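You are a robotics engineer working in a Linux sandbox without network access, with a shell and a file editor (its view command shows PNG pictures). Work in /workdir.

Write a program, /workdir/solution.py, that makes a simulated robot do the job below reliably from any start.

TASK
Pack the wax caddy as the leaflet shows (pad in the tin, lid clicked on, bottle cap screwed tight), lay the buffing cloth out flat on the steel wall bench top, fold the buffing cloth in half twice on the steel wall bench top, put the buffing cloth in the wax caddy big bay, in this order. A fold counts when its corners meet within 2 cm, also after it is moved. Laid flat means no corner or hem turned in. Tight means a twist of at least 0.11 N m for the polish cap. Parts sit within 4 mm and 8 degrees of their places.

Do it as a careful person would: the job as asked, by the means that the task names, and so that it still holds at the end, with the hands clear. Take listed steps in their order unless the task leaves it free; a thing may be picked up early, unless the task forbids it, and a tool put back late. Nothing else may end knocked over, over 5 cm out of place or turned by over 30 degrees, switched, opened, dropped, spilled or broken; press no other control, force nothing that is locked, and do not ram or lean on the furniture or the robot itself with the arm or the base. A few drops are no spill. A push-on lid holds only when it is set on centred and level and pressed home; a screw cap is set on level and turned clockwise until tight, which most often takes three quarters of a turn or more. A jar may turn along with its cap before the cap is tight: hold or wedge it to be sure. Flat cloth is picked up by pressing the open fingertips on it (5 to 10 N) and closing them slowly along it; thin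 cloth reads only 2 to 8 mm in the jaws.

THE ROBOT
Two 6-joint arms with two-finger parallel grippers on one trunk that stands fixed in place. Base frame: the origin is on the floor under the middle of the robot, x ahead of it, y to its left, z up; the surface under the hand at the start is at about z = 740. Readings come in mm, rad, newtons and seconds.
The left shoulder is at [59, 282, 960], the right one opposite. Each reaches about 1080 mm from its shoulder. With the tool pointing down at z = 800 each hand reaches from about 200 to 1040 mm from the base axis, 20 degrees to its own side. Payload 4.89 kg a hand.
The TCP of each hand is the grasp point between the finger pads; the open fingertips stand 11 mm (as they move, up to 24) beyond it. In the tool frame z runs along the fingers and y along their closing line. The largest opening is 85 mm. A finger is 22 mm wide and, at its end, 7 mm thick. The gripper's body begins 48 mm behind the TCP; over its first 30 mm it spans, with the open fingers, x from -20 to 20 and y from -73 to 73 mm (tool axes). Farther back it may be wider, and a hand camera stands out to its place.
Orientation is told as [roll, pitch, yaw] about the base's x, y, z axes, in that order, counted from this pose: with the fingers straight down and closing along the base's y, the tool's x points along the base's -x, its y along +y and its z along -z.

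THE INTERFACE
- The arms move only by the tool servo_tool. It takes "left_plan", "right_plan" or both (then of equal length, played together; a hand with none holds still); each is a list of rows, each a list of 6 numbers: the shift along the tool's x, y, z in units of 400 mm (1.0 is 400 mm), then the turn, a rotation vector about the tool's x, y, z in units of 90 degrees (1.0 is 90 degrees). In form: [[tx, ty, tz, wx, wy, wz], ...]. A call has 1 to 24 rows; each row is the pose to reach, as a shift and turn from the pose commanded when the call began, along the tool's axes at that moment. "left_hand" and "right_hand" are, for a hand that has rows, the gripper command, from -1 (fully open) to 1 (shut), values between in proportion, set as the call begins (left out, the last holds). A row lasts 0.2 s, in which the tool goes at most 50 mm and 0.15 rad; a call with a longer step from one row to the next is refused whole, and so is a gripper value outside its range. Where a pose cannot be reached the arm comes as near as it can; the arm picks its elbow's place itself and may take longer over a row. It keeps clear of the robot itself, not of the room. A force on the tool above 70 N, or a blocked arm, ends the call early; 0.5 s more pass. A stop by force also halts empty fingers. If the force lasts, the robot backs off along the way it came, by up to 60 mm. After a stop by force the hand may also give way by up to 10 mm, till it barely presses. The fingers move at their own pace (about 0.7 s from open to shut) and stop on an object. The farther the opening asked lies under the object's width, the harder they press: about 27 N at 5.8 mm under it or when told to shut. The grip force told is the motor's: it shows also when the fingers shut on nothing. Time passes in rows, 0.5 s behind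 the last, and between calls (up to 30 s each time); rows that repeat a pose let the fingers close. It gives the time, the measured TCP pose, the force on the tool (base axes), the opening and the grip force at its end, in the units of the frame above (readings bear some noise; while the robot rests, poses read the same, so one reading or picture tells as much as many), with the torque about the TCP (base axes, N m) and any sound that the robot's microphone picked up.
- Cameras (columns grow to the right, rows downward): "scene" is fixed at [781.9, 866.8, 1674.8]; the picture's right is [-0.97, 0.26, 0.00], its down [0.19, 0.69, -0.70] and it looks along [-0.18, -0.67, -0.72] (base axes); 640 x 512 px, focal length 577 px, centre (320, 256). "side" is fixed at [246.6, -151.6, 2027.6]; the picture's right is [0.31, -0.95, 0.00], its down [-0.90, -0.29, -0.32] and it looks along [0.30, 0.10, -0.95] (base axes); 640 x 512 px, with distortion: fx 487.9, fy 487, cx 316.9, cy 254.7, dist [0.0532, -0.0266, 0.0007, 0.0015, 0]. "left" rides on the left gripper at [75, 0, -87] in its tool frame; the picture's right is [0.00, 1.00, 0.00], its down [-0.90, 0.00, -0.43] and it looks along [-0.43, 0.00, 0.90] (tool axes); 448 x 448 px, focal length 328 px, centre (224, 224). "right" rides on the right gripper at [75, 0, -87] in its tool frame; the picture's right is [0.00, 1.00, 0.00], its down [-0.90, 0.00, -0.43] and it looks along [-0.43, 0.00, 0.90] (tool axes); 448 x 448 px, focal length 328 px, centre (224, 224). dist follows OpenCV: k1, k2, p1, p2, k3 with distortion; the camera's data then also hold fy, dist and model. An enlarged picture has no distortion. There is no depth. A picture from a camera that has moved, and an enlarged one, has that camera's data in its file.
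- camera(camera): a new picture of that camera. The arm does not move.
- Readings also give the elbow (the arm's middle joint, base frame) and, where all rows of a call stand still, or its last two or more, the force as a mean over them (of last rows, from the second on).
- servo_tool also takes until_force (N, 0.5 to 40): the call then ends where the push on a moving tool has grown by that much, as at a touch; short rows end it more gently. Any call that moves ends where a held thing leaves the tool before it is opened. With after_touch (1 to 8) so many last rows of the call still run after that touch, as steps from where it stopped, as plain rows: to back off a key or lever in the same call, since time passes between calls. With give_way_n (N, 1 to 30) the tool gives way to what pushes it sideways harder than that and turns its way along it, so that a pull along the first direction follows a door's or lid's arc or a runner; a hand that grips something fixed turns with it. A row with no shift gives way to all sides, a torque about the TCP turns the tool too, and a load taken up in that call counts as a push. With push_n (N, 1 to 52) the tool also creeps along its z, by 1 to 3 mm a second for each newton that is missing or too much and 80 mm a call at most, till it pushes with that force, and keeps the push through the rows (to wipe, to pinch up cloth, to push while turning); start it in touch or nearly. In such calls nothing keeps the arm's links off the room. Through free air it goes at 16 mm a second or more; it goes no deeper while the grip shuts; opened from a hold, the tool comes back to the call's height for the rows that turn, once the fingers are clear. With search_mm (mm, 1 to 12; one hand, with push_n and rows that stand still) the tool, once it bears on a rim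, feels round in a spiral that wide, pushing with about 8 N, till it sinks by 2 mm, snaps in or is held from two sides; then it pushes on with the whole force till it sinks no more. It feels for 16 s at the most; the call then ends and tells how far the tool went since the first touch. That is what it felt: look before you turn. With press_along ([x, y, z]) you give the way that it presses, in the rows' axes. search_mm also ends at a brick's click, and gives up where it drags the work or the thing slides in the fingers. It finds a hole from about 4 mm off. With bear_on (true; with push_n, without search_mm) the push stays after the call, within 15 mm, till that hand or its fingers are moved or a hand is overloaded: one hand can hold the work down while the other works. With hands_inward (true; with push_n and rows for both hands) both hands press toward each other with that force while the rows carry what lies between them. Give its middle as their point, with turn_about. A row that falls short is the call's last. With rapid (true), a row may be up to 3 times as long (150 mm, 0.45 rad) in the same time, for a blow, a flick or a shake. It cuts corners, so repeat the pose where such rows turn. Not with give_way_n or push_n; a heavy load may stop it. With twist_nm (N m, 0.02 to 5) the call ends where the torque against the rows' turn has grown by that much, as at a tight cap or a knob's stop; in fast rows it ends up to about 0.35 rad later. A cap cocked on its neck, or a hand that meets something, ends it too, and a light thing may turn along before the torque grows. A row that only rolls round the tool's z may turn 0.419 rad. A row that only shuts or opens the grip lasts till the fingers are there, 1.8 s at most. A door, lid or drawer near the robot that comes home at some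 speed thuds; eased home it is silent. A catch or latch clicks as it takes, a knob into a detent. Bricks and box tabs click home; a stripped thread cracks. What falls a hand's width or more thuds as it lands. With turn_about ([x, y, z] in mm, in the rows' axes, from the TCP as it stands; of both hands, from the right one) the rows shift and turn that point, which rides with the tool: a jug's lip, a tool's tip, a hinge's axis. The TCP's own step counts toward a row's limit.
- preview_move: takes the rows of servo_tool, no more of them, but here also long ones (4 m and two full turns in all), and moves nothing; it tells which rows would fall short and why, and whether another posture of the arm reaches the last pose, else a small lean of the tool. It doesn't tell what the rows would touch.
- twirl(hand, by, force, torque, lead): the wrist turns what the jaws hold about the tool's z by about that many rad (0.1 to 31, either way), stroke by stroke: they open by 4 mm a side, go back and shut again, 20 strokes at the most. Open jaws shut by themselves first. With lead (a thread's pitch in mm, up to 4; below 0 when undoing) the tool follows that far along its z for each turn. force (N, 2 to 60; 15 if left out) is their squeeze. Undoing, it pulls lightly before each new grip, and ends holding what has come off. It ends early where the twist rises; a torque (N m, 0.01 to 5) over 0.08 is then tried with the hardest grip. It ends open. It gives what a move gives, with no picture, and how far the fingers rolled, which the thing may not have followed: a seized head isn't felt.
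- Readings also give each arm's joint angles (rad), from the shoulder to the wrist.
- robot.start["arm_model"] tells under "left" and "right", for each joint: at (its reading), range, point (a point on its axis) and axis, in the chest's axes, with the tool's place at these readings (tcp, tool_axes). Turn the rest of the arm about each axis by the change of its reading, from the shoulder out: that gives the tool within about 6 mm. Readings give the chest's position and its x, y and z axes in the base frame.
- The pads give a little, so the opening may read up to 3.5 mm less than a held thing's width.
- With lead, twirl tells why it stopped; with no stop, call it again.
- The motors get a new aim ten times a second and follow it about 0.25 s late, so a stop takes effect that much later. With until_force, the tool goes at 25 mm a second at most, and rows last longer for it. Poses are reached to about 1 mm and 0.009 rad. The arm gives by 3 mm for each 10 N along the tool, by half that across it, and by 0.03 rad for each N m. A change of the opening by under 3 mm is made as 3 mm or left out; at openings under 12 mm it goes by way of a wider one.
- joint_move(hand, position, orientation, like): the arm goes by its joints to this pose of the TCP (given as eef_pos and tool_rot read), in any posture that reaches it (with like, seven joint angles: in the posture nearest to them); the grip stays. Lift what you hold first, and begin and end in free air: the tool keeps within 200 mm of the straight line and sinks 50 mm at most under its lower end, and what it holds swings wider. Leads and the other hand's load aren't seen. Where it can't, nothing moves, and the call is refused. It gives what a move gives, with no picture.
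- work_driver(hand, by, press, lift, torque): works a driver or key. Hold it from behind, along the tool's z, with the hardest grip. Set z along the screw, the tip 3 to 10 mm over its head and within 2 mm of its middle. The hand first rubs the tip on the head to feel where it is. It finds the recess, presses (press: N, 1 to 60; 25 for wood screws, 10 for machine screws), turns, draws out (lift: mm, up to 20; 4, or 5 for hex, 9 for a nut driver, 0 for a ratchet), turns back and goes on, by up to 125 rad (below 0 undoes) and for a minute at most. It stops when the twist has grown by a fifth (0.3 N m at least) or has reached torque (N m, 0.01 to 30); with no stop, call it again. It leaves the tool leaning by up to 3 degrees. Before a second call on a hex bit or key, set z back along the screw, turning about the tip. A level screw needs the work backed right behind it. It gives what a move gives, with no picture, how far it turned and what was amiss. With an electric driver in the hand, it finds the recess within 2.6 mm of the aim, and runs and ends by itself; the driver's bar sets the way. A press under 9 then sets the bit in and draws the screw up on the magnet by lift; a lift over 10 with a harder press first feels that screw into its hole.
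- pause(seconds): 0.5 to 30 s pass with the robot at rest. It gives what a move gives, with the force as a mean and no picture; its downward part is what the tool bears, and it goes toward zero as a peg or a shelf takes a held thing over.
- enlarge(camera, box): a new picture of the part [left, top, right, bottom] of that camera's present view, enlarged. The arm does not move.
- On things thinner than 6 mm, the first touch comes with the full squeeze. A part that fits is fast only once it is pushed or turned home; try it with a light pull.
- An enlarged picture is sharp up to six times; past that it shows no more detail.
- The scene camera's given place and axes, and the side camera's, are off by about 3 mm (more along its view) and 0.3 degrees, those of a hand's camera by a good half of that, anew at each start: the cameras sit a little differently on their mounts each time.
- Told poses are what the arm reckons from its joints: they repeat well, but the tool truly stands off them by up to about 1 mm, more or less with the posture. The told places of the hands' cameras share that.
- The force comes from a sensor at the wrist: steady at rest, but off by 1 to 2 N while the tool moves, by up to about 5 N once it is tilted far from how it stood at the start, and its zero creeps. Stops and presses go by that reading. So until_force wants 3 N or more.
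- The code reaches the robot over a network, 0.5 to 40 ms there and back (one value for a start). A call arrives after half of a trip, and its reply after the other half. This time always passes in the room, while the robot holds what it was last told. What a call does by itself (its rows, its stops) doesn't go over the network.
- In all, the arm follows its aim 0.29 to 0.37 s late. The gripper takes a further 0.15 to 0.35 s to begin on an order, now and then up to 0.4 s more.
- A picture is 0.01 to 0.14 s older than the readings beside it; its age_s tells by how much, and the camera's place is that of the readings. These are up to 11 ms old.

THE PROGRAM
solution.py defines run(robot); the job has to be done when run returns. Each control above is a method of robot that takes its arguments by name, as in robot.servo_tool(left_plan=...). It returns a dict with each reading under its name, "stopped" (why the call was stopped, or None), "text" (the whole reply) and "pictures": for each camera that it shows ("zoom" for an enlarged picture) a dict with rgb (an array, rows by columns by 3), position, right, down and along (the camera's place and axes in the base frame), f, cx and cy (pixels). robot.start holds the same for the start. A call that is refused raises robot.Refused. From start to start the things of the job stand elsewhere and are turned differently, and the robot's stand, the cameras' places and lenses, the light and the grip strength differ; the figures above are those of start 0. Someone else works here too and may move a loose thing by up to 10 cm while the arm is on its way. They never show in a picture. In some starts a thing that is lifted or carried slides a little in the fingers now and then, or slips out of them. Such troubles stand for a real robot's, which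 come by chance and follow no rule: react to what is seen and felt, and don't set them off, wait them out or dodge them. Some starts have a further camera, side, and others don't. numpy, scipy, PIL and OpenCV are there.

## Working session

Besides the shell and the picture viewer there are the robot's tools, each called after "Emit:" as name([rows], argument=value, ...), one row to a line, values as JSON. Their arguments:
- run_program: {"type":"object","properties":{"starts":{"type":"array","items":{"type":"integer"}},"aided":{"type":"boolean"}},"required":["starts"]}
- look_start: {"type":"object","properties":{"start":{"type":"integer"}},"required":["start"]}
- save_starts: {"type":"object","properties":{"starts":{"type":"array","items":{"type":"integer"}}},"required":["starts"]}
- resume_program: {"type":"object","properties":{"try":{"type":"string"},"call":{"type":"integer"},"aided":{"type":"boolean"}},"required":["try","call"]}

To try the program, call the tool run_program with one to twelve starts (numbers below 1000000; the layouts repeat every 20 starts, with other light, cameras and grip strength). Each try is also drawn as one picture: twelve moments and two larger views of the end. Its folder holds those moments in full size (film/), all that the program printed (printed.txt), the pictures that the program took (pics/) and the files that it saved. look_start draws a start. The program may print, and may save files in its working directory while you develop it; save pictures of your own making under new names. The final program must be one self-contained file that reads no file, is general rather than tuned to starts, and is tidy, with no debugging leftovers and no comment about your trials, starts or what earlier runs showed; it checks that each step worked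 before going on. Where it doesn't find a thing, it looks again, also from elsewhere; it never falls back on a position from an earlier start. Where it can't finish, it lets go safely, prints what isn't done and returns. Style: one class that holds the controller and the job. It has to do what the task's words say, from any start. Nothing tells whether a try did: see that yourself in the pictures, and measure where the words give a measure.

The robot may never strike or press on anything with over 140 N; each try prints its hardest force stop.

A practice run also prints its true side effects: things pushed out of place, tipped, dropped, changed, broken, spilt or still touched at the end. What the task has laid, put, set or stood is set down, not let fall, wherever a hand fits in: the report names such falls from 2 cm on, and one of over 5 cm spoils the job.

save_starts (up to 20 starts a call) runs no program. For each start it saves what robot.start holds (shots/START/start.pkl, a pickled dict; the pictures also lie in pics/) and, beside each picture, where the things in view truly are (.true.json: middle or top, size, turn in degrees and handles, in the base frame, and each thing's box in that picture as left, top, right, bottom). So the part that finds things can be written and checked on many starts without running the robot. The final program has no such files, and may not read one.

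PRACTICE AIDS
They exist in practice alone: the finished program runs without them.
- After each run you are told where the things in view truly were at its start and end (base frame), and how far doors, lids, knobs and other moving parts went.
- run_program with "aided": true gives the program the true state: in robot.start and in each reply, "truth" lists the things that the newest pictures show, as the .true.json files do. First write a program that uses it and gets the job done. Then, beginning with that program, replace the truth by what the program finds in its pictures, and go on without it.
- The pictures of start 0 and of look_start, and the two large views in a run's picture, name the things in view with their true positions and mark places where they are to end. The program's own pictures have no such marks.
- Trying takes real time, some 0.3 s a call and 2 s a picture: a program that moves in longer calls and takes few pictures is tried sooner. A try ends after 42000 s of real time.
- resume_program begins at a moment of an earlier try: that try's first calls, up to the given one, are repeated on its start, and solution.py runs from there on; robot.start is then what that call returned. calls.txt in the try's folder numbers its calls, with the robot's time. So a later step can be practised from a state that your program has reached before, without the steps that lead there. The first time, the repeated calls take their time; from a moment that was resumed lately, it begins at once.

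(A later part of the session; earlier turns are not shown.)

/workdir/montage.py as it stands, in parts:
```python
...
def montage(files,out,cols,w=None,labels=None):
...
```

```bash
cd /workdir; for k in 9 8 14 4 0; do echo "== $k"; cat runs/013_start$k/log.txt | cut -c1-230; done
```

```text
== 9
[   0   0.0] variant 9 30 13 20 1
[  60  20.3] swept
[  73  23.3] a0 [[792, 294, 741], [835, 230, 764], [659, 217, 742], [714, 344, 741]] 0.3 804.0
[ 113  28.4] press | l [656.5, 191.2, 764.3] F[-0.4, 0.3, 9.3] o36.5 g1.0 | r [449.7, -380.0, 1000.3] F[0.1, 0.0, -0.5] o85.1 g0.1  
[ 187  34.3] shut | l [656.7, 190.8, 765.9] F[0.1, -0.7, 6.8] o2.6 g18.4 | r [449.8, -379.9, 1000.3] F[0.0, 0.0, -0.2] o85.1 g0.2  
[ 227  37.9] dragged | l [358.0, -143.8, 768.3] F[0.1, -0.2, 0.4] o2.6 g17.9 | r [449.8, -379.9, 1000.3] F[0.2, 0.1, -0.2] o85.1 g0.0  
[ 238  39.4] open | l [358.0, -143.7, 768.6] F[-0.1, -0.2, -0.1] o45.4 g0.1 | r [449.9, -379.9, 1000.3] F[-0.1, -0.2, -0.4] o85.1 g0.1  
[ 249  42.5] a1 [[616, 74, 741], [603, -73, 741], [353, -124, 741], [327, 53, 741]] 0.66 763.0
[ 269  47.3] press | l [350.2, 37.9, 764.0] F[-0.4, 0.9, 7.0] o36.5 g1.0 | r [356.3, -139.2, 765.2] F[-0.2, -0.2, 7.2] o35.8 g0.6  
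[ 351  53.1] shut | l [350.2, 37.9, 765.1] F[0.9, -0.4, 5.9] o2.6 g43.1 | r [356.8, -139.2, 766.8] F[-1.3, 0.1, 9.7] o4.5 g13.9  
[ 376  54.6] shut2 | l [350.4, 37.8, 765.1] F[0.1, 0.5, 4.3] o2.6 g43.0 | r [356.8, -139.1, 766.8] F[-0.5, 0.2, 4.8] o4.5 g13.4  
[ 410  57.2] lifted | l [481.6, 50.9, 1086.9] F[-0.2, 0.0, -0.3] o2.6 g43.1 | r [480.1, -121.2, 1087.9] F[-0.1, 0.1, -0.5] o4.5 g13.8  
[ 425  58.7] taut | l [481.2, 61.7, 1087.5] F[0.0, -0.9, 0.0] o2.6 g43.3 | r [480.4, -131.7, 1088.3] F[-0.4, 1.4, -0.1] o4.5 g13.8 stopped in row 4 (right hand): the force on the tool changed by as muc 
[ 425  58.7] width 193.40165459478362
[ 427  58.7] hang [[459, 59, 805], [510, -191, 838], [481, -109, 1068], [475, 73, 1056]] 0.09 1084.0
[ 489  64.0] laid | l [320.3, 55.6, 770.2] F[0.3, 0.2, 0.4] o2.6 g42.6 | r [320.2, -128.1, 768.9] F[0.9, 0.6, 0.6] o4.5 g13.5  
[ 491  64.0] laid [[574, 83, 741], [569, -122, 756], [321, -105, 748], [313, 67, 741]] 0.67 770.0
[ 506  65.4] open | l [320.1, 55.4, 770.4] F[0.4, 0.4, -0.4] o46.1 g0.0 | r [321.1, -128.6, 769.1] F[0.3, 0.1, 0.1] o45.4 g0.0  
[ 525  68.7] a2 [[574, 83, 741], [568, -112, 766], [310, -113, 749], [296, 66, 743]] 0.69 772.0
[ 569  73.6] press | l [553.8, 70.3, 764.6] F[-0.9, 0.7, 7.3] o30.7 g1.1 | r [549.5, -98.7, 766.3] F[-0.6, -0.5, 8.5] o30.1 g1.0  
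[ 673  79.4] shut | l [554.2, 70.1, 765.3] F[0.7, -0.3, 6.7] o2.6 g6.2 | r [549.5, -98.2, 767.1] F[0.3, 0.6, 6.7] o2.9 g4.3  
[ 693  80.8] shut2 | l [554.3, 70.1, 765.3] F[0.6, -0.4, 6.5] o2.6 g6.5 | r [549.5, -98.2, 767.1] F[0.2, 0.4, 6.6] o2.9 g4.6  
[ 721  83.6] lifted | l [479.9, 47.1, 1087.1] F[0.3, 0.1, -0.5] o1.9 g6.2 | r [481.8, -117.3, 1087.8] F[-0.2, 0.3, -0.3] o1.6 g43.0  
[ 743  86.6] taut | l [480.5, 97.1, 1087.6] F[-0.3, 0.0, -0.2] o2.6 g7.2 | r [480.9, -166.7, 1088.0] F[-0.4, 0.2, -0.2] o1.6 g43.3 stopped in row 12 (right hand): the force on the tool changed by as mu 
[ 743  86.6] width 263.80030325987116
[ 745  86.6] hang [[481, 108, 1057], [492, -173, 1055], [528, -172, 819], [481, 81, 791]] 0.13 1073.0
[ 794  92.1] laid | l [621.7, 88.8, 772.8] F[-1.2, 0.7, 6.5] o2.6 g7.3 | r [620.4, -161.9, 770.0] F[-0.5, 0.2, 0.0] o1.6 g42.6  
[ 796  92.1] laid [[622, 99, 743], [634, -168, 741], [387, -198, 741], [353, 91, 743]] 0.94 764.0
[ 813  94.5] open | l [622.0, 88.6, 772.9] F[-0.1, 0.1, -0.1] o40.3 g0.1 | r [620.2, -161.8, 770.2] F[-0.4, 0.0, -0.1] o39.7 g0.1  
[ 827  97.7] a3 [[636, 102, 741], [647, -183, 741], [386, -197, 741], [354, 91, 743]] 0.97 755.0
== 8
[   0   0.0] variant 8 40 16 24 0
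[  84  25.3] swept
[  96  29.0] a0 [[739, 510, 741], [790, 442, 757], [600, 416, 741], [704, 565, 741]] 0.31 804.0
[ 126  34.5] press | l [611.3, 395.1, 764.8] F[0.0, -0.3, 9.0] o36.9 g0.9 | r [449.7, -380.1, 1000.0] F[0.3, -0.5, -0.1] o85.2 g0.1  
[ 179  40.3] shut | l [611.1, 395.3, 766.3] F[0.1, 1.1, 6.4] o3.6 g4.9 | r [449.8, -380.1, 1000.1] F[0.1, -0.6, 0.4] o85.2 g0.2  
[ 191  41.8] shut2 | l [611.1, 395.3, 766.3] F[0.5, 1.1, 6.8] o3.6 g5.2 | r [449.8, -380.1, 1000.1] F[0.4, -0.6, 0.1] o85.2 g0.1  
[ 218  45.8] dragged | l [308.6, 5.0, 768.4] F[-0.5, -0.2, 1.4] o3.3 g4.6 | r [449.8, -380.0, 1000.0] F[0.4, -0.8, 0.1] o85.2 g0.0  
[ 229  47.5] open | l [308.7, 5.1, 767.7] F[-0.7, -0.1, 0.5] o45.6 g0.1 | r [449.9, -380.0, 1000.0] F[0.1, -0.9, -0.1] o85.2 g0.0  
[ 241  50.5] a1 [[462, 251, 741], [507, 176, 759], [286, 16, 748], [295, 213, 741]] 0.45 779.0
[ 263  55.3] press | l [317.5, 196.9, 764.2] F[-1.8, 0.4, 8.6] o36.3 g0.2 | r [323.1, -2.5, 764.9] F[0.1, -1.5, 8.8] o37.2 g1.2  
[ 339  61.2] shut | l [316.8, 197.0, 765.8] F[-0.2, -0.6, 2.8] o2.4 g20.6 | r [323.8, -2.2, 767.1] F[1.2, -0.2, 3.9] o3.6 g5.8  
[ 356  62.6] shut2 | l [316.9, 196.9, 765.6] F[-2.1, 1.1, 13.8] o2.4 g20.8 | r [323.3, -2.3, 766.9] F[0.7, -0.4, 5.5] o3.6 g5.9  
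[ 383  65.3] lifted | l [431.5, 211.5, 1088.2] F[0.1, -0.4, -0.3] o2.4 g20.4 | r [429.8, 19.1, 1087.6] F[0.4, -0.7, -0.6] o3.3 g5.4  
[ 399  67.0] taut | l [430.7, 229.2, 1087.8] F[-0.2, 0.3, -0.1] o2.4 g20.9 | r [430.2, 1.4, 1087.5] F[0.0, -0.3, 0.2] o3.3 g4.6 stopped in row 6 (right hand): the force on the tool changed by as muc 
[ 399  67.0] width 227.80054872629256
[ 401  67.0] hang [[426, 219, 814], [465, 1, 821], [419, 23, 1041], [429, 236, 1044]] 0.11 1079.0
[ 451  72.2] laid | l [271.3, 223.2, 770.7] F[0.2, -0.4, 0.4] o2.4 g21.1 | r [269.7, 7.7, 770.6] F[1.1, 0.0, 0.8] o3.3 g5.3  
[ 453  72.2] laid [[516, 254, 741], [521, 19, 741], [258, 19, 741], [285, 232, 741]] 0.72 767.0
[ 469  73.3] down | l [271.6, 222.8, 769.1] F[-0.4, 0.1, 0.9] o2.4 g20.1 | r [269.8, 7.7, 770.1] F[0.7, 0.1, 1.7] o3.3 g4.3  
[ 497  74.9] open | l [270.7, 223.0, 768.3] F[0.2, 0.0, 0.6] o36.3 g0.1 | r [269.9, 7.9, 768.8] F[0.5, -0.2, 0.2] o36.0 g0.0  
[ 521  78.4] a2 [[516, 254, 741], [521, 19, 741], [246, 20, 741], [288, 239, 741]] 0.74 765.0
[ 550  83.2] press | l [492.9, 237.9, 763.8] F[-0.7, 0.5, 7.3] o40.8 g0.8 | r [497.3, 34.4, 764.1] F[-0.5, -1.4, 9.0] o40.8 g1.3  
[ 630  89.0] shut | l [492.7, 237.5, 765.6] F[-0.1, -0.7, 5.5] o3.6 g3.0 | r [497.7, 34.6, 766.0] F[0.0, 1.4, 6.6] o2.4 g7.2  
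[ 646  90.5] shut2 | l [492.7, 237.5, 765.6] F[0.0, -0.6, 5.4] o3.6 g3.3 | r [497.7, 34.6, 766.0] F[0.0, 1.2, 6.4] o2.4 g6.6  
[ 668  93.1] lifted | l [430.8, 212.9, 1088.3] F[0.0, -0.3, -0.3] o3.3 g2.1 | r [429.4, 16.9, 1086.7] F[0.6, -0.4, -0.2] o2.1 g5.8  
[ 678  94.3] taut | l [430.7, 219.5, 1088.1] F[-0.2, 0.2, 0.0] o2.7 g1.9 | r [429.7, 9.5, 1086.7] F[0.1, -0.4, 0.1] o2.1 g5.9 stopped in row 4 (right hand): the force on the tool changed by as muc 
[ 678  94.3] width 210.00238093888365
[ 679  94.3] hang [[438, 221, 1050], [479, -7, 1077], [432, -18, 814], [446, 219, 814]] 0.11 1080.0
[ 725  99.8] laid | l [571.3, 214.6, 769.7] F[-0.5, 0.2, -0.1] o2.4 g21.1 | r [570.6, 15.8, 771.0] F[-0.4, 0.2, 0.4] o2.1 g5.8  
[ 726  99.8] laid [[585, 216, 741], [608, -4, 745], [335, -52, 741], [319, 221, 741]] 0.79 769.0
[ 735 100.9] down | l [571.2, 214.7, 767.7] F[-0.2, 0.4, 0.2] o2.4 g20.5 | r [570.7, 15.7, 768.9] F[0.2, 0.2, 0.0] o2.1 g6.2  
[ 746 102.5] open | l [571.2, 214.6, 767.0] F[-0.4, 0.1, 0.5] o40.5 g0.0 | r [570.7, 15.7, 766.2] F[0.6, -0.2, 0.1] o39.9 g0.0  
[ 758 105.9] a3 [[609, 219, 741], [605, -1, 741], [335, -53, 741], [319, 221, 741]] 0.85 767.0
== 14
[   0   0.0] variant 14 40 16 24 0
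[  84  24.2] swept
[  95  26.4] a0 [[730, 356, 741], [790, 302, 760], [607, 227, 741], [675, 401, 741]] 0.32 805.0
[ 129  31.8] press | l [623.9, 213.0, 764.8] F[0.6, -0.2, 9.2] o36.7 g1.3 | r [449.5, -380.2, 999.9] F[-1.0, -0.8, 0.2] o85.0 g0.0  
[ 200  37.6] shut | l [624.3, 213.3, 766.4] F[1.0, -1.2, 8.9] o3.1 g16.6 | r [449.5, -380.2, 999.9] F[-0.9, -0.9, 0.4] o85.0 g0.1  
[ 232  41.2] dragged | l [308.0, -95.1, 768.1] F[1.4, -0.1, 1.0] o3.1 g17.3 | r [449.5, -380.1, 999.8] F[0.5, 0.0, 0.1] o85.0 g0.1  
[ 242  42.6] open | l [308.1, -95.1, 768.2] F[1.4, -0.1, 0.3] o46.4 g0.1 | r [449.7, -380.1, 999.8] F[0.0, -0.5, 0.3] o85.0 g0.1  
[ 251  45.6] a1 [[460, 100, 741], [546, 17, 741], [287, -74, 741], [342, 113, 741]] 0.45 781.0
[ 273  51.3] press | l [361.2, 91.9, 764.6] F[-0.8, 0.5, 13.1] o36.3 g1.9 | r [316.4, -98.7, 764.7] F[0.7, -1.4, 10.6] o36.3 g0.9  
[ 330  57.1] shut | l [360.7, 91.6, 765.9] F[-1.5, 1.0, 16.5] o2.3 g14.6 | r [316.0, -98.6, 766.0] F[-1.0, -2.8, 10.8] o3.1 g40.4  
[ 352  58.5] shut2 | l [360.4, 91.7, 766.1] F[0.9, -1.5, 3.9] o2.3 g14.6 | r [316.1, -98.9, 766.0] F[-1.3, -0.3, 6.2] o3.1 g40.7  
[ 386  61.2] lifted | l [430.1, 110.4, 1087.6] F[0.5, -0.4, -0.1] o2.3 g14.8 | r [429.2, -79.1, 1087.9] F[-0.2, 0.2, 0.3] o3.1 g41.2  
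[ 407  63.1] taut | l [430.2, 133.8, 1087.6] F[1.1, -2.7, 0.4] o2.3 g14.9 | r [429.4, -102.9, 1088.7] F[0.7, 1.6, 0.4] o3.1 g40.6 stopped in row 7 (left hand): the force on the tool changed by as much 
[ 407  63.1] width 236.70135191840373
[ 408  63.1] hang [[399, 96, 814], [478, -33, 851], [428, -69, 1053], [427, 141, 1047]] 0.12 1078.0
[ 467  68.6] laid | l [270.7, 128.5, 770.3] F[0.8, -1.0, 0.6] o2.3 g14.6 | r [271.8, -96.5, 769.4] F[0.8, 0.3, 2.8] o3.1 g40.4  
[ 468  68.6] laid [[525, 129, 741], [502, -37, 743], [279, -66, 742], [284, 135, 741]] 0.66 764.0
[ 480  69.6] down | l [271.0, 128.5, 769.3] F[1.1, -1.1, 1.1] o2.3 g14.8 | r [272.0, -96.6, 769.5] F[0.3, 0.4, 2.3] o3.1 g40.9  
[ 494  71.2] open | l [271.1, 128.7, 768.4] F[1.2, -1.2, 0.4] o36.3 g0.1 | r [271.8, -96.8, 768.7] F[0.5, 0.3, 1.1] o36.3 g0.1  
[ 508  74.4] a2 [[525, 129, 741], [503, -37, 743], [273, -64, 744], [286, 136, 741]] 0.67 765.0
[ 532  79.1] press | l [500.3, 116.0, 764.1] F[-0.9, 0.5, 10.4] o41.0 g1.5 | r [481.3, -17.7, 763.6] F[-1.3, -1.6, 7.0] o40.6 g0.8  
[ 636  84.9] shut | l [500.4, 115.9, 765.7] F[-0.1, 0.6, 7.5] o2.7 g12.2 | r [482.0, -17.9, 765.2] F[0.8, -0.7, 6.5] o2.3 g8.6  
[ 658  86.3] shut2 | l [500.4, 115.9, 765.7] F[-0.1, 0.6, 7.3] o2.7 g12.1 | r [482.0, -17.9, 765.2] F[1.1, -0.8, 6.8] o2.3 g9.3  
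[ 700  89.7] lifted | l [430.2, 80.9, 1088.0] F[0.6, -0.6, 0.1] o2.7 g12.4 | r [431.1, -49.6, 1086.1] F[-0.8, 0.0, 0.7] o2.3 g9.1  
[ 714  90.9] taut | l [430.5, 85.6, 1088.4] F[0.4, -2.6, -0.2] o2.7 g12.3 | r [430.7, -54.4, 1086.2] F[-0.3, 0.2, 0.4] o2.3 g9.5 stopped in row 3 (left hand): the force on the tool changed by as much 
[ 714  90.9] width 140.00014285706996
[ 716  90.9] hang [[433, 99, 1049], [411, -65, 1004], [441, -45, 822], [440, 93, 812]] 0.11 1076.0
[ 779  97.4] laid | l [569.1, 81.2, 769.9] F[0.7, -1.5, 0.5] o2.7 g12.2 | r [568.9, -48.2, 770.5] F[-0.2, 0.8, 0.9] o2.3 g9.0  
[ 781  97.4] laid [[558, 92, 741], [523, -101, 742], [346, -91, 743], [319, 98, 741]] 0.78 761.0
[ 790  98.4] down | l [569.4, 81.1, 768.1] F[0.4, -1.1, 1.3] o2.7 g12.8 | r [568.8, -48.3, 768.7] F[0.9, -0.5, 1.0] o2.3 g9.8  
[ 801 100.2] open | l [569.3, 81.2, 767.2] F[0.8, -1.2, 0.3] o41.0 g0.1 | r [568.9, -48.1, 767.6] F[0.1, 0.0, 1.2] o40.6 g0.1  
[ 810 103.6] a3 [[553, 98, 741], [523, -101, 742], [346, -91, 743], [319, 98, 741]] 0.8 761.0
== 4
[   0   0.0] variant 4 30 13 8 1
[  73  21.1] swept
[  82  23.7] a0 [[722, 429, 741], [790, 377, 753], [604, 307, 741], [634, 451, 741]] 0.33 790.0
[ 104  28.2] press | l [618.5, 277.8, 764.8] F[-1.4, -0.3, 7.8] o36.9 g0.6 | r [450.3, -380.8, 999.9] F[-0.8, -0.4, 0.1] o85.2 g0.1  
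[ 140  32.3] shut | l [618.7, 277.6, 766.3] F[0.7, -1.0, 7.1] o1.5 g37.0 | r [450.4, -380.8, 999.8] F[-1.0, -0.6, 0.0] o85.2 g0.1  
[ 169  35.9] dragged | l [308.3, -44.4, 768.2] F[0.0, -0.1, 2.6] o1.5 g36.8 | r [450.4, -380.7, 999.8] F[-0.7, -0.3, 0.1] o85.2 g0.0  
[ 177  37.3] open | l [308.0, -44.6, 767.5] F[-0.1, -0.1, 0.7] o46.5 g0.1 | r [450.5, -380.7, 999.8] F[-0.6, 0.0, 0.0] o85.2 g0.0  
[ 187  40.4] a1 [[502, 229, 741], [541, 99, 744], [310, 14, 741], [312, 164, 744]] 0.54 769.0
[ 204  45.1] press | l [333.2, 145.4, 765.9] F[-0.7, 0.7, 5.7] o36.3 g0.5 | r [316.7, -28.6, 764.6] F[-1.1, -1.4, 7.4] o36.0 g0.7  
[ 229  47.8] shut | l [333.7, 144.9, 767.1] F[0.8, 0.2, 8.0] o1.5 g36.3 | r [316.8, -28.0, 765.7] F[-0.3, -0.3, 7.8] o3.6 g37.0  
[ 257  50.4] lifted | l [429.6, 150.6, 1087.6] F[-0.2, -0.6, -0.1] o1.5 g36.6 | r [429.4, -21.8, 1087.7] F[-1.2, -0.9, -0.9] o3.3 g37.1  
[ 284  52.9] taut | l [430.0, 188.1, 1088.4] F[0.0, -2.2, 0.1] o1.5 g36.8 | r [429.8, -58.5, 1087.3] F[-0.2, 1.6, -0.2] o3.3 g36.4 stopped in row 10 (right hand): the force on the tool changed by as mu 
[ 284  52.9] width 246.60008110298747
[ 286  52.9] hang [[437, 223, 886], [425, 16, 814], [421, -37, 1038], [415, 123, 977]] 0.1 1075.0
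[ 343  58.4] laid | l [271.5, 182.7, 769.6] F[0.0, -0.5, 0.4] o1.5 g36.9 | r [268.9, -52.3, 771.5] F[0.2, -0.2, 0.5] o3.3 g36.8  
[ 344  58.4] laid [[431, 254, 741], [527, -21, 741], [292, -27, 741], [362, 124, 741]] 0.75 760.0
[ 357  59.8] open | l [271.5, 182.8, 768.6] F[0.0, 0.2, -0.2] o46.5 g0.1 | r [268.9, -52.3, 771.7] F[0.0, -0.6, 0.1] o45.6 g0.2  
[ 371  63.3] a2 [[429, 254, 741], [528, -21, 741], [295, -30, 744], [363, 123, 741]] 0.77 765.0
[ 391  68.2] press | l [426.3, 238.2, 765.0] F[0.6, -0.3, 5.7] o30.3 g0.1 | r [516.9, -11.4, 764.8] F[-1.0, -2.2, 9.4] o30.0 g1.3  
[ 407  70.1] shut | l [426.9, 238.1, 765.6] F[-0.1, -0.1, 9.1] o0.0 g27.1 | r [516.4, -11.3, 765.3] F[0.4, 0.0, 4.9] o0.0 g28.4  
[ 414  71.1] lifted | l [427.1, 238.1, 835.1] F[0.1, -0.2, 0.0] o0.0 g27.1 | r [516.5, -11.3, 834.2] F[0.3, -0.7, -0.5] o0.0 g29.0 stopped in row 3 (left hand): the held thing left the tool; the comman 
[ 448  85.0] taut | l [429.7, 264.2, 1089.7] F[0.2, 0.0, -0.5] o0.0 g27.7 | r [430.1, -134.3, 1089.7] F[0.0, -0.2, -0.5] o0.0 g28.9  
[ 448  85.0] width 398.5002007527725
[ 449  85.0] hang [[438, 254, 741], [544, -18, 741], [305, -37, 743], [370, 123, 741]] 0.78 764.0
[ 464  90.5] laid | l [569.6, 260.4, 770.0] F[-0.1, -0.3, 0.0] o0.0 g27.1 | r [568.8, -130.1, 769.6] F[-1.4, -0.9, -0.1] o0.0 g28.6  
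[ 465  90.5] laid [[438, 254, 741], [544, -18, 741], [305, -37, 743], [370, 123, 741]] 0.78 764.0
[ 470  92.0] open | l [569.5, 260.4, 769.9] F[-0.5, -0.2, 0.4] o39.9 g0.0 | r [568.7, -130.1, 769.5] F[-0.5, -0.6, -0.3] o39.9 g0.1  
[ 482  95.4] a3 [[438, 254, 741], [544, -18, 741], [305, -37, 743], [370, 123, 741]] 0.78 764.0
== 0
[   0   0.0] variant 0 30 13 20 0
[ 100  29.1] swept
[ 120  33.2] a0 [[843, 354, 741], [905, 299, 758], [734, 218, 742], [780, 389, 741]] 0.3 804.0
[ 158  39.1] press | l [754.7, 208.4, 764.8] F[-1.6, -0.2, 8.7] o36.7 g1.0 | r [448.8, -380.1, 999.7] F[-0.1, 0.0, -0.4] o85.3 g0.0  
[ 191  41.6] shut | l [755.2, 208.4, 766.3] F[0.7, -0.7, 7.7] o2.7 g25.9 | r [448.8, -380.0, 999.7] F[-0.1, 0.1, -0.3] o85.3 g0.1  
[ 228  45.5] dragged | l [408.8, -95.9, 768.3] F[-0.2, 0.2, 0.1] o2.7 g27.1 | r [448.9, -380.0, 999.6] F[0.0, 0.0, -0.2] o85.3 g0.0  
[ 243  47.6] open | l [409.2, -95.1, 768.7] F[-0.3, 0.0, 0.0] o46.4 g0.0 | r [449.0, -380.0, 999.6] F[-0.2, 0.4, -0.5] o85.3 g0.0  
[ 255  50.8] a1 [[552, 117, 741], [631, 32, 741], [378, -85, 751], [432, 90, 741]] 0.4 782.0
[ 274  55.8] press | l [450.8, 70.2, 764.0] F[-0.4, 0.5, 7.2] o36.5 g0.9 | r [419.7, -104.5, 765.4] F[-0.7, -0.7, 9.9] o36.5 g1.1  
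[ 294  57.8] shut | l [451.3, 70.6, 765.4] F[-0.6, -0.2, 7.4] o1.9 g27.2 | r [419.8, -104.1, 766.5] F[-1.7, -0.9, 11.3] o2.4 g26.8  
[ 324  60.5] lifted | l [530.9, 99.7, 1087.8] F[-0.4, -0.4, -0.5] o1.9 g27.0 | r [529.1, -71.4, 1087.6] F[-0.5, -0.5, -0.6] o2.4 g26.7  
[ 353  62.8] taut | l [529.6, 128.1, 1087.9] F[-0.3, -1.7, -0.4] o1.9 g27.0 | r [529.8, -99.7, 1088.5] F[-0.1, 1.4, 0.1] o2.4 g27.0 stopped in row 8 (left hand): the force on the tool changed by as much 
[ 353  62.8] width 227.80008779629566
[ 355  62.8] hang [[516, 108, 811], [589, -101, 849], [526, -91, 1039], [527, 136, 1048]] 0.11 1077.0
[ 419  68.4] laid | l [371.1, 122.7, 770.0] F[0.5, 0.0, 0.9] o2.4 g26.7 | r [367.3, -95.2, 771.9] F[0.5, -0.2, 3.6] o2.4 g27.1  
[ 421  68.4] laid [[623, 131, 741], [577, -157, 741], [391, -80, 741], [384, 133, 741]] 0.73 770.0
[ 433  69.5] down | l [371.5, 122.8, 769.3] F[0.1, 0.0, 0.9] o2.4 g26.9 | r [367.4, -95.2, 771.9] F[0.9, 0.0, 3.6] o2.4 g26.6  
[ 447  71.2] open | l [371.5, 122.8, 768.4] F[0.0, -0.1, -0.4] o36.5 g0.1 | r [367.4, -95.1, 770.8] F[-0.3, -0.2, -0.2] o36.5 g0.1  
[ 466  74.6] a2 [[624, 132, 741], [581, -158, 741], [407, -86, 741], [386, 135, 741]] 0.76 774.0
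[ 490  79.6] press | l [601.8, 121.2, 764.9] F[-1.4, 0.6, 9.2] o30.8 g1.3 | r [563.5, -141.5, 765.2] F[-1.7, -0.8, 9.7] o30.8 g0.9  
[ 573  85.4] shut | l [602.6, 121.3, 765.4] F[-0.6, 0.3, 7.0] o2.7 g3.8 | r [564.0, -141.8, 765.9] F[-0.6, 0.7, 6.8] o0.0 g22.0  
[ 597  86.9] shut2 | l [602.6, 121.3, 765.4] F[-0.9, 0.5, 7.0] o2.7 g3.8 | r [564.0, -141.8, 765.9] F[-0.8, 0.9, 6.9] o0.0 g21.8  
[ 635  89.8] lifted | l [530.6, 144.9, 1087.2] F[-0.2, 0.2, -0.5] o1.6 g26.2 | r [531.2, -113.3, 1086.7] F[-0.6, -0.3, 0.1] o0.0 g21.7  
[ 670  93.5] taut | l [530.8, 214.8, 1090.5] F[0.2, -0.4, 0.2] o1.6 g26.9 | r [530.0, -184.9, 1089.9] F[-0.1, 0.1, 0.0] o0.0 g22.0  
[ 670  93.5] width 399.7008005996486
[ 672  93.5] hang [[531, 229, 1062], [559, 156, 791], [496, 64, 741], [594, 270, 811]] 0.15 1071.0
[ 722  99.1] laid | l [670.4, 208.9, 769.6] F[-0.7, 0.3, 0.2] o1.6 g26.6 | r [669.6, -179.8, 769.4] F[-0.3, -0.2, -0.1] o0.0 g21.8  
[ 723  99.1] laid [[671, 223, 741], [421, 192, 743], [517, 139, 741], [426, 313, 741]] 0.37 775.0
[ 732 100.2] down | l [670.4, 208.9, 768.9] F[-0.4, 0.5, 2.5] o1.6 g27.0 | r [669.4, -179.9, 767.7] F[-0.3, -0.2, 0.1] o0.0 g21.7  
[ 745 101.9] open | l [670.2, 208.8, 766.6] F[0.2, 0.6, 2.4] o29.7 g0.1 | r [669.4, -179.9, 763.7] F[-1.2, -0.8, 4.0] o30.0 g0.0  
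[ 759 105.5] a3 [[672, 221, 746], [421, 192, 743], [517, 139, 741], [426, 313, 741]] 0.37 775.0
```

```bash
cd /workdir; python3 - <<'E'
from montage import montage
L=[];lab=[]
for k in (0,3,4,5,6):
    for n in ('a0z','a1z','a1_hang','a2z','a3z'):
        L.append(f'runs/013_start{k}/{n}.png'); lab.append(f'{k} {n}')
montage(L,'m1.png',5,330,lab)
L=[];lab=[]
for k in (8,9,10,14):
    for n in ('a0z','a1z','a1_hang','a2z','a3z'):
        L.append(f'runs/013_start{k}/{n}.png'); lab.append(f'{k} {n}')
montage(L,'m2.png',5,330,lab)
E
ls v | tail; cat montage.py
```

```text
a.png
lefts.png
rights.png
scenes.png
import sys,cv2,numpy as np
def montage(files,out,cols,w=None,labels=None):
    ims=[cv2.imread(f) if isinstance(f,str) else f for f in files]
    if w: ims=[cv2.resize(i,(w,int(i.shape[0]*w/i.shape[1])),interpolation=cv2.INTER_AREA if w<i.shape[1] else cv2.INTER_CUBIC) for i in ims]
    H=max(i.shape[0] for i in ims);W=max(i.shape[1] for i in ims)
    rows=(len(ims)+cols-1)//cols
    M=np.zeros((rows*H,cols*W,3),np.uint8)
    for k,i in enumerate(ims):
        r,c=divmod(k,cols); M[r*H:r*H+i.shape[0],c*W:c*W+i.shape[1]]=i
        l=labels[k] if labels else (files[k].split('/')[-1] if isinstance(files[k],str) else str(k))
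        cv2.putText(M,str(l),(c*W+4,r*H+16),0,0.5,(0,0,0),3);cv2.putText(M,str(l),(c*W+4,r*H+16),0,0.5,(0,255,255),1)
    cv2.imwrite(out,M)
if __name__=='__main__':
    montage(sys.argv[4:],sys.argv[1],int(sys.argv[2]),int(sys.argv[3]) or None)
```

View /workdir/m1.png

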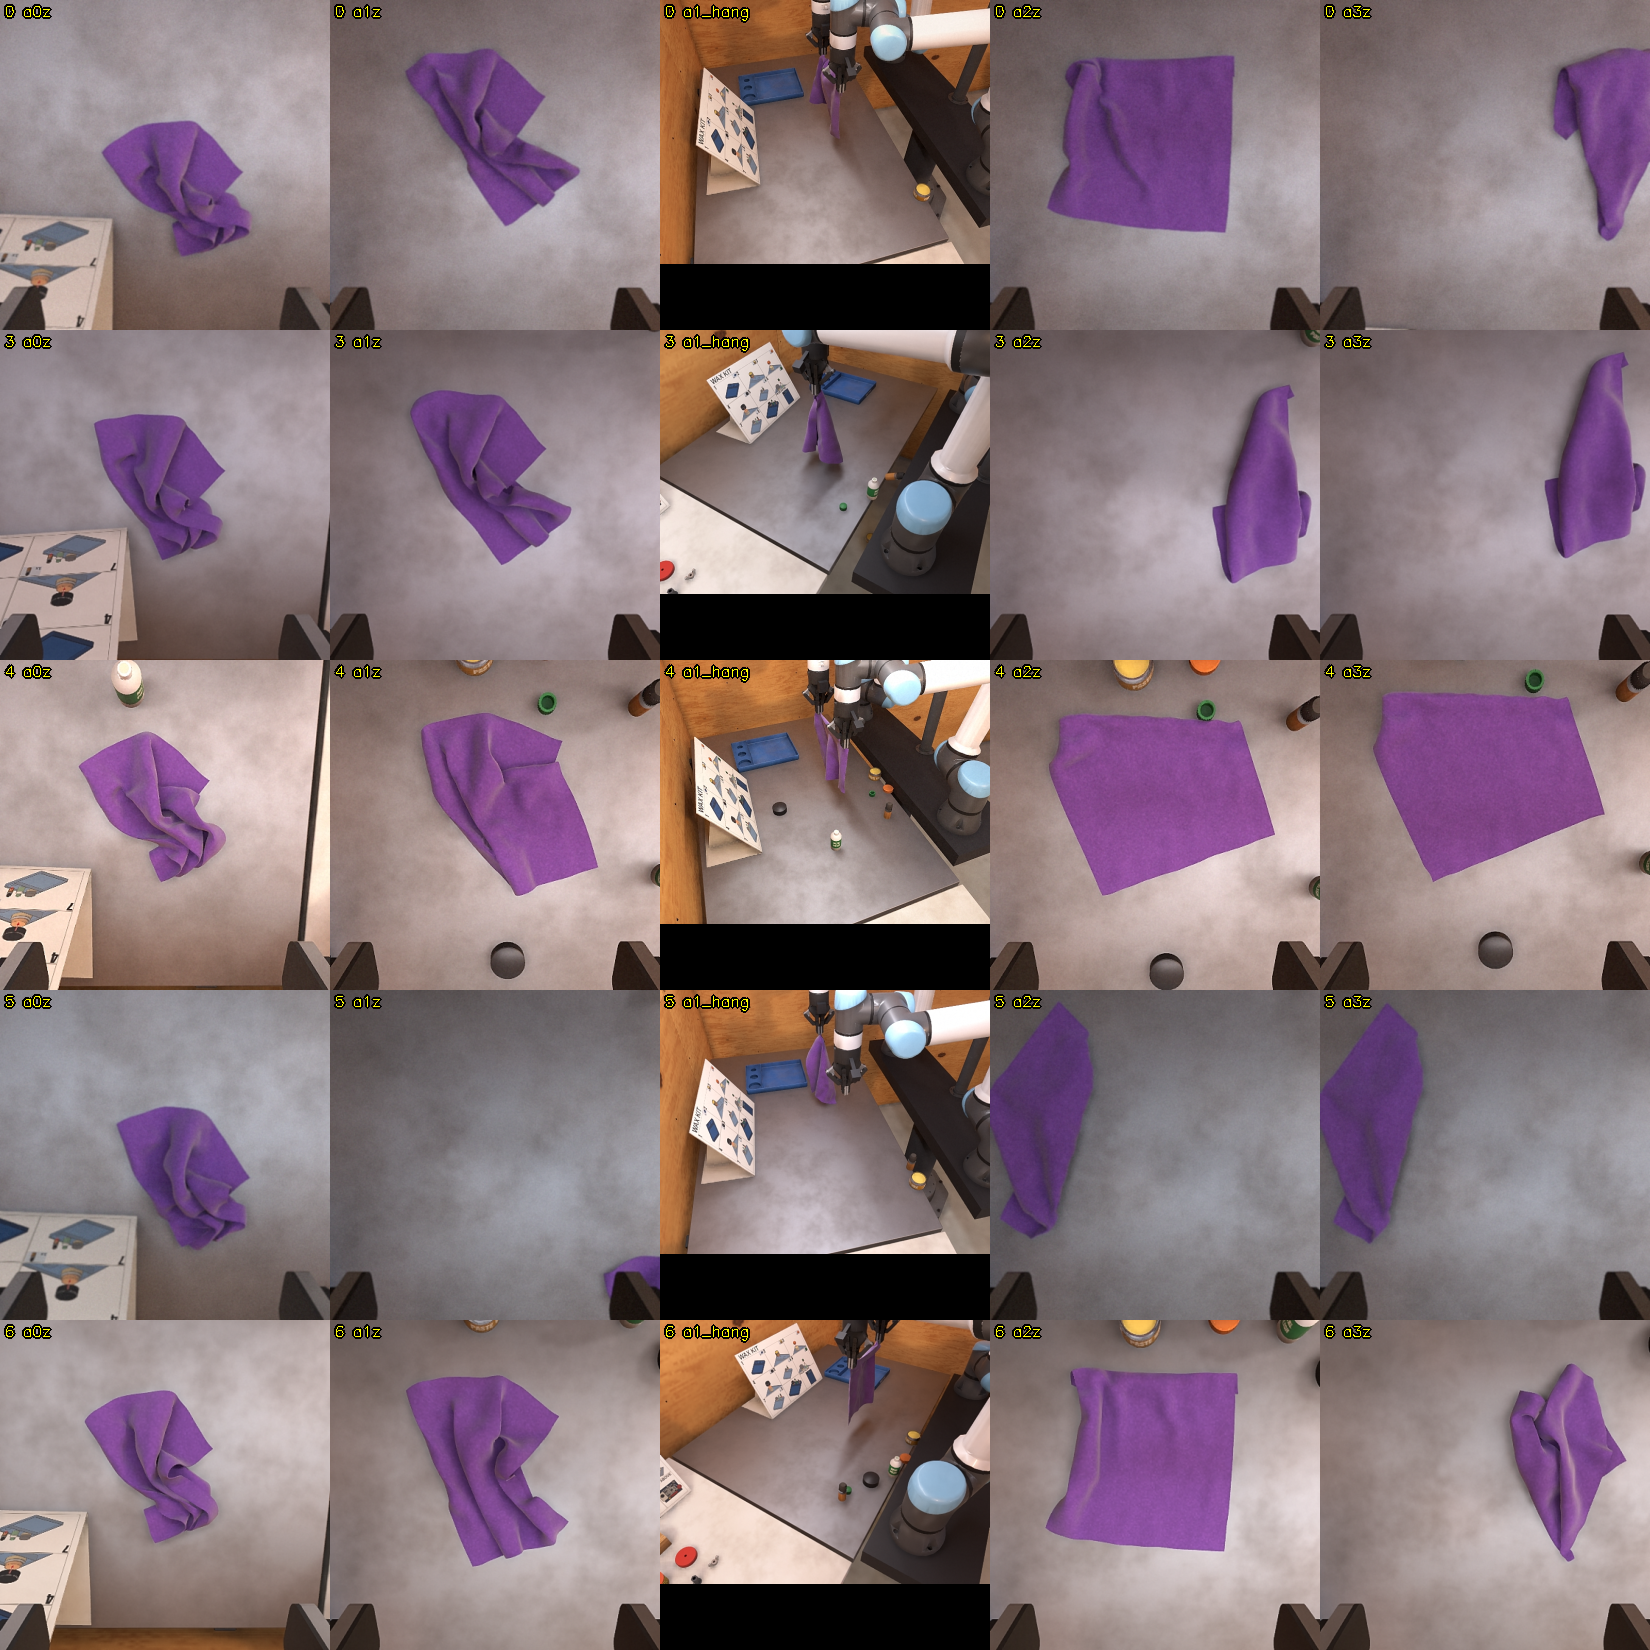

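View /workdir/m2.png

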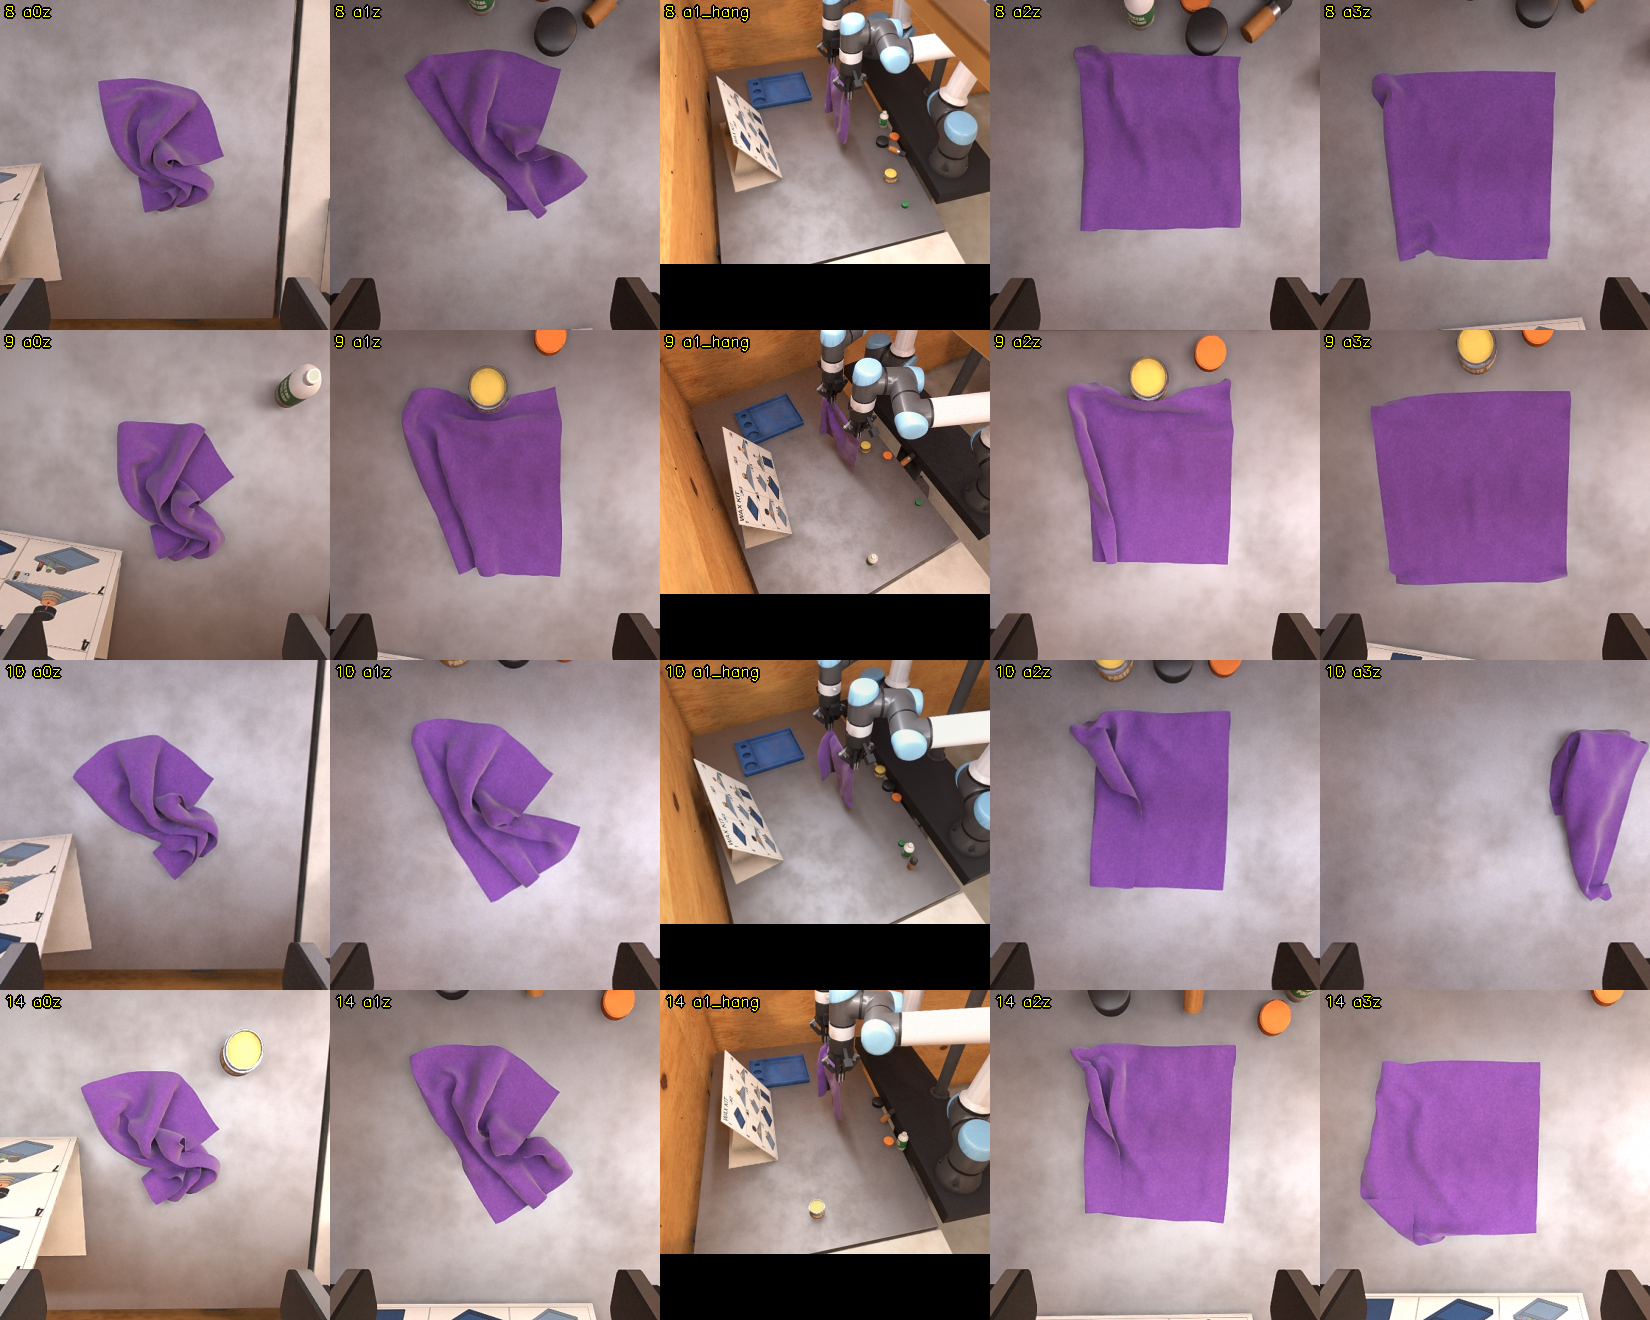

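```bash
cd /workdir
grep -n -i "stop" runs/013_start9/calls.txt | head; head -20 runs/013_start9/calls.txt | cut -c1-200; cat tools.py; python3 - <<'E'
from tools import *
from montage import montage
L=[];lab=[]
for k,n in ((8,'a2z'),(8,'a3z'),(9,'a3z'),(0,'a2z'),(6,'a2z'),(4,'a2z')):
    im=cv2.imread(f'runs/013_start{k}/{n}.png')[40:380,50:390]
    g=cv2.GaussianBlur(im,(0,0),.7).astype(float); g=np.clip((g-40)*1.9,0,255).astype(np.uint8)
    L.append(g); lab.append(f'{k} {n}')
montage(L,'m1.png',3,620,lab)
E
```

```text
1 0.1 s camera
2 1.6 s servo_tool
3 4.1 s servo_tool
4 7.2 s servo_tool
5 11.6 s servo_tool
6 15.7 s servo_tool
7 20.3 s servo_tool
8 23.3 s servo_tool
9 23.4 s camera
10 23.4 s enlarge
11 25.9 s servo_tool
12 27.2 s servo_tool
13 28.4 s servo_tool
14 34.3 s servo_tool
15 37.9 s servo_tool
16 39.4 s servo_tool
17 40.6 s servo_tool
18 42.5 s servo_tool
19 42.5 s camera
20 42.5 s enlarge
import json,cv2,numpy as np,glob
from montage import montage
def load(f):
    f=f[:-4] if f.endswith('.png') else f
    c=json.load(open(f+'.json'))
    for k in('position','right','down','along'): c[k]=np.array(c[k],float)
    c['rgb']=cv2.imread(f+'.png')[:,:,::-1].copy(); return c
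def project(c,P):
    d=np.asarray(P,float)-c['position']; z=d@c['along']
    return np.stack([c['cx']+c['f']*(d@c['right'])/z,c['cy']+c['f']*(d@c['down'])/z],-1)
def ortho(c,cx,cy,half,z,res,off=0.5):
    """picture up = +x, left = +y"""
    g=np.arange(-half,half,res)+res/2
    X,Y=np.meshgrid(cx-g,cy-g,indexing='ij')
    uv=project(c,np.stack([X,Y,np.full_like(X,z)],-1)).astype(np.float32)-off
    return cv2.remap(c['rgb'],uv[...,0],uv[...,1],cv2.INTER_CUBIC)
def unproject(c,uv,z):
    uv=np.asarray(uv,float)
    d=c['along']+((uv[...,:1]-c['cx'])*c['right']+(uv[...,1:]-c['cy'])*c['down'])/c['f']
    return c['position']+d*((z-c['position'][2])/d[...,2:])
def last(): return sorted(glob.glob('runs/*'))[-1]
```

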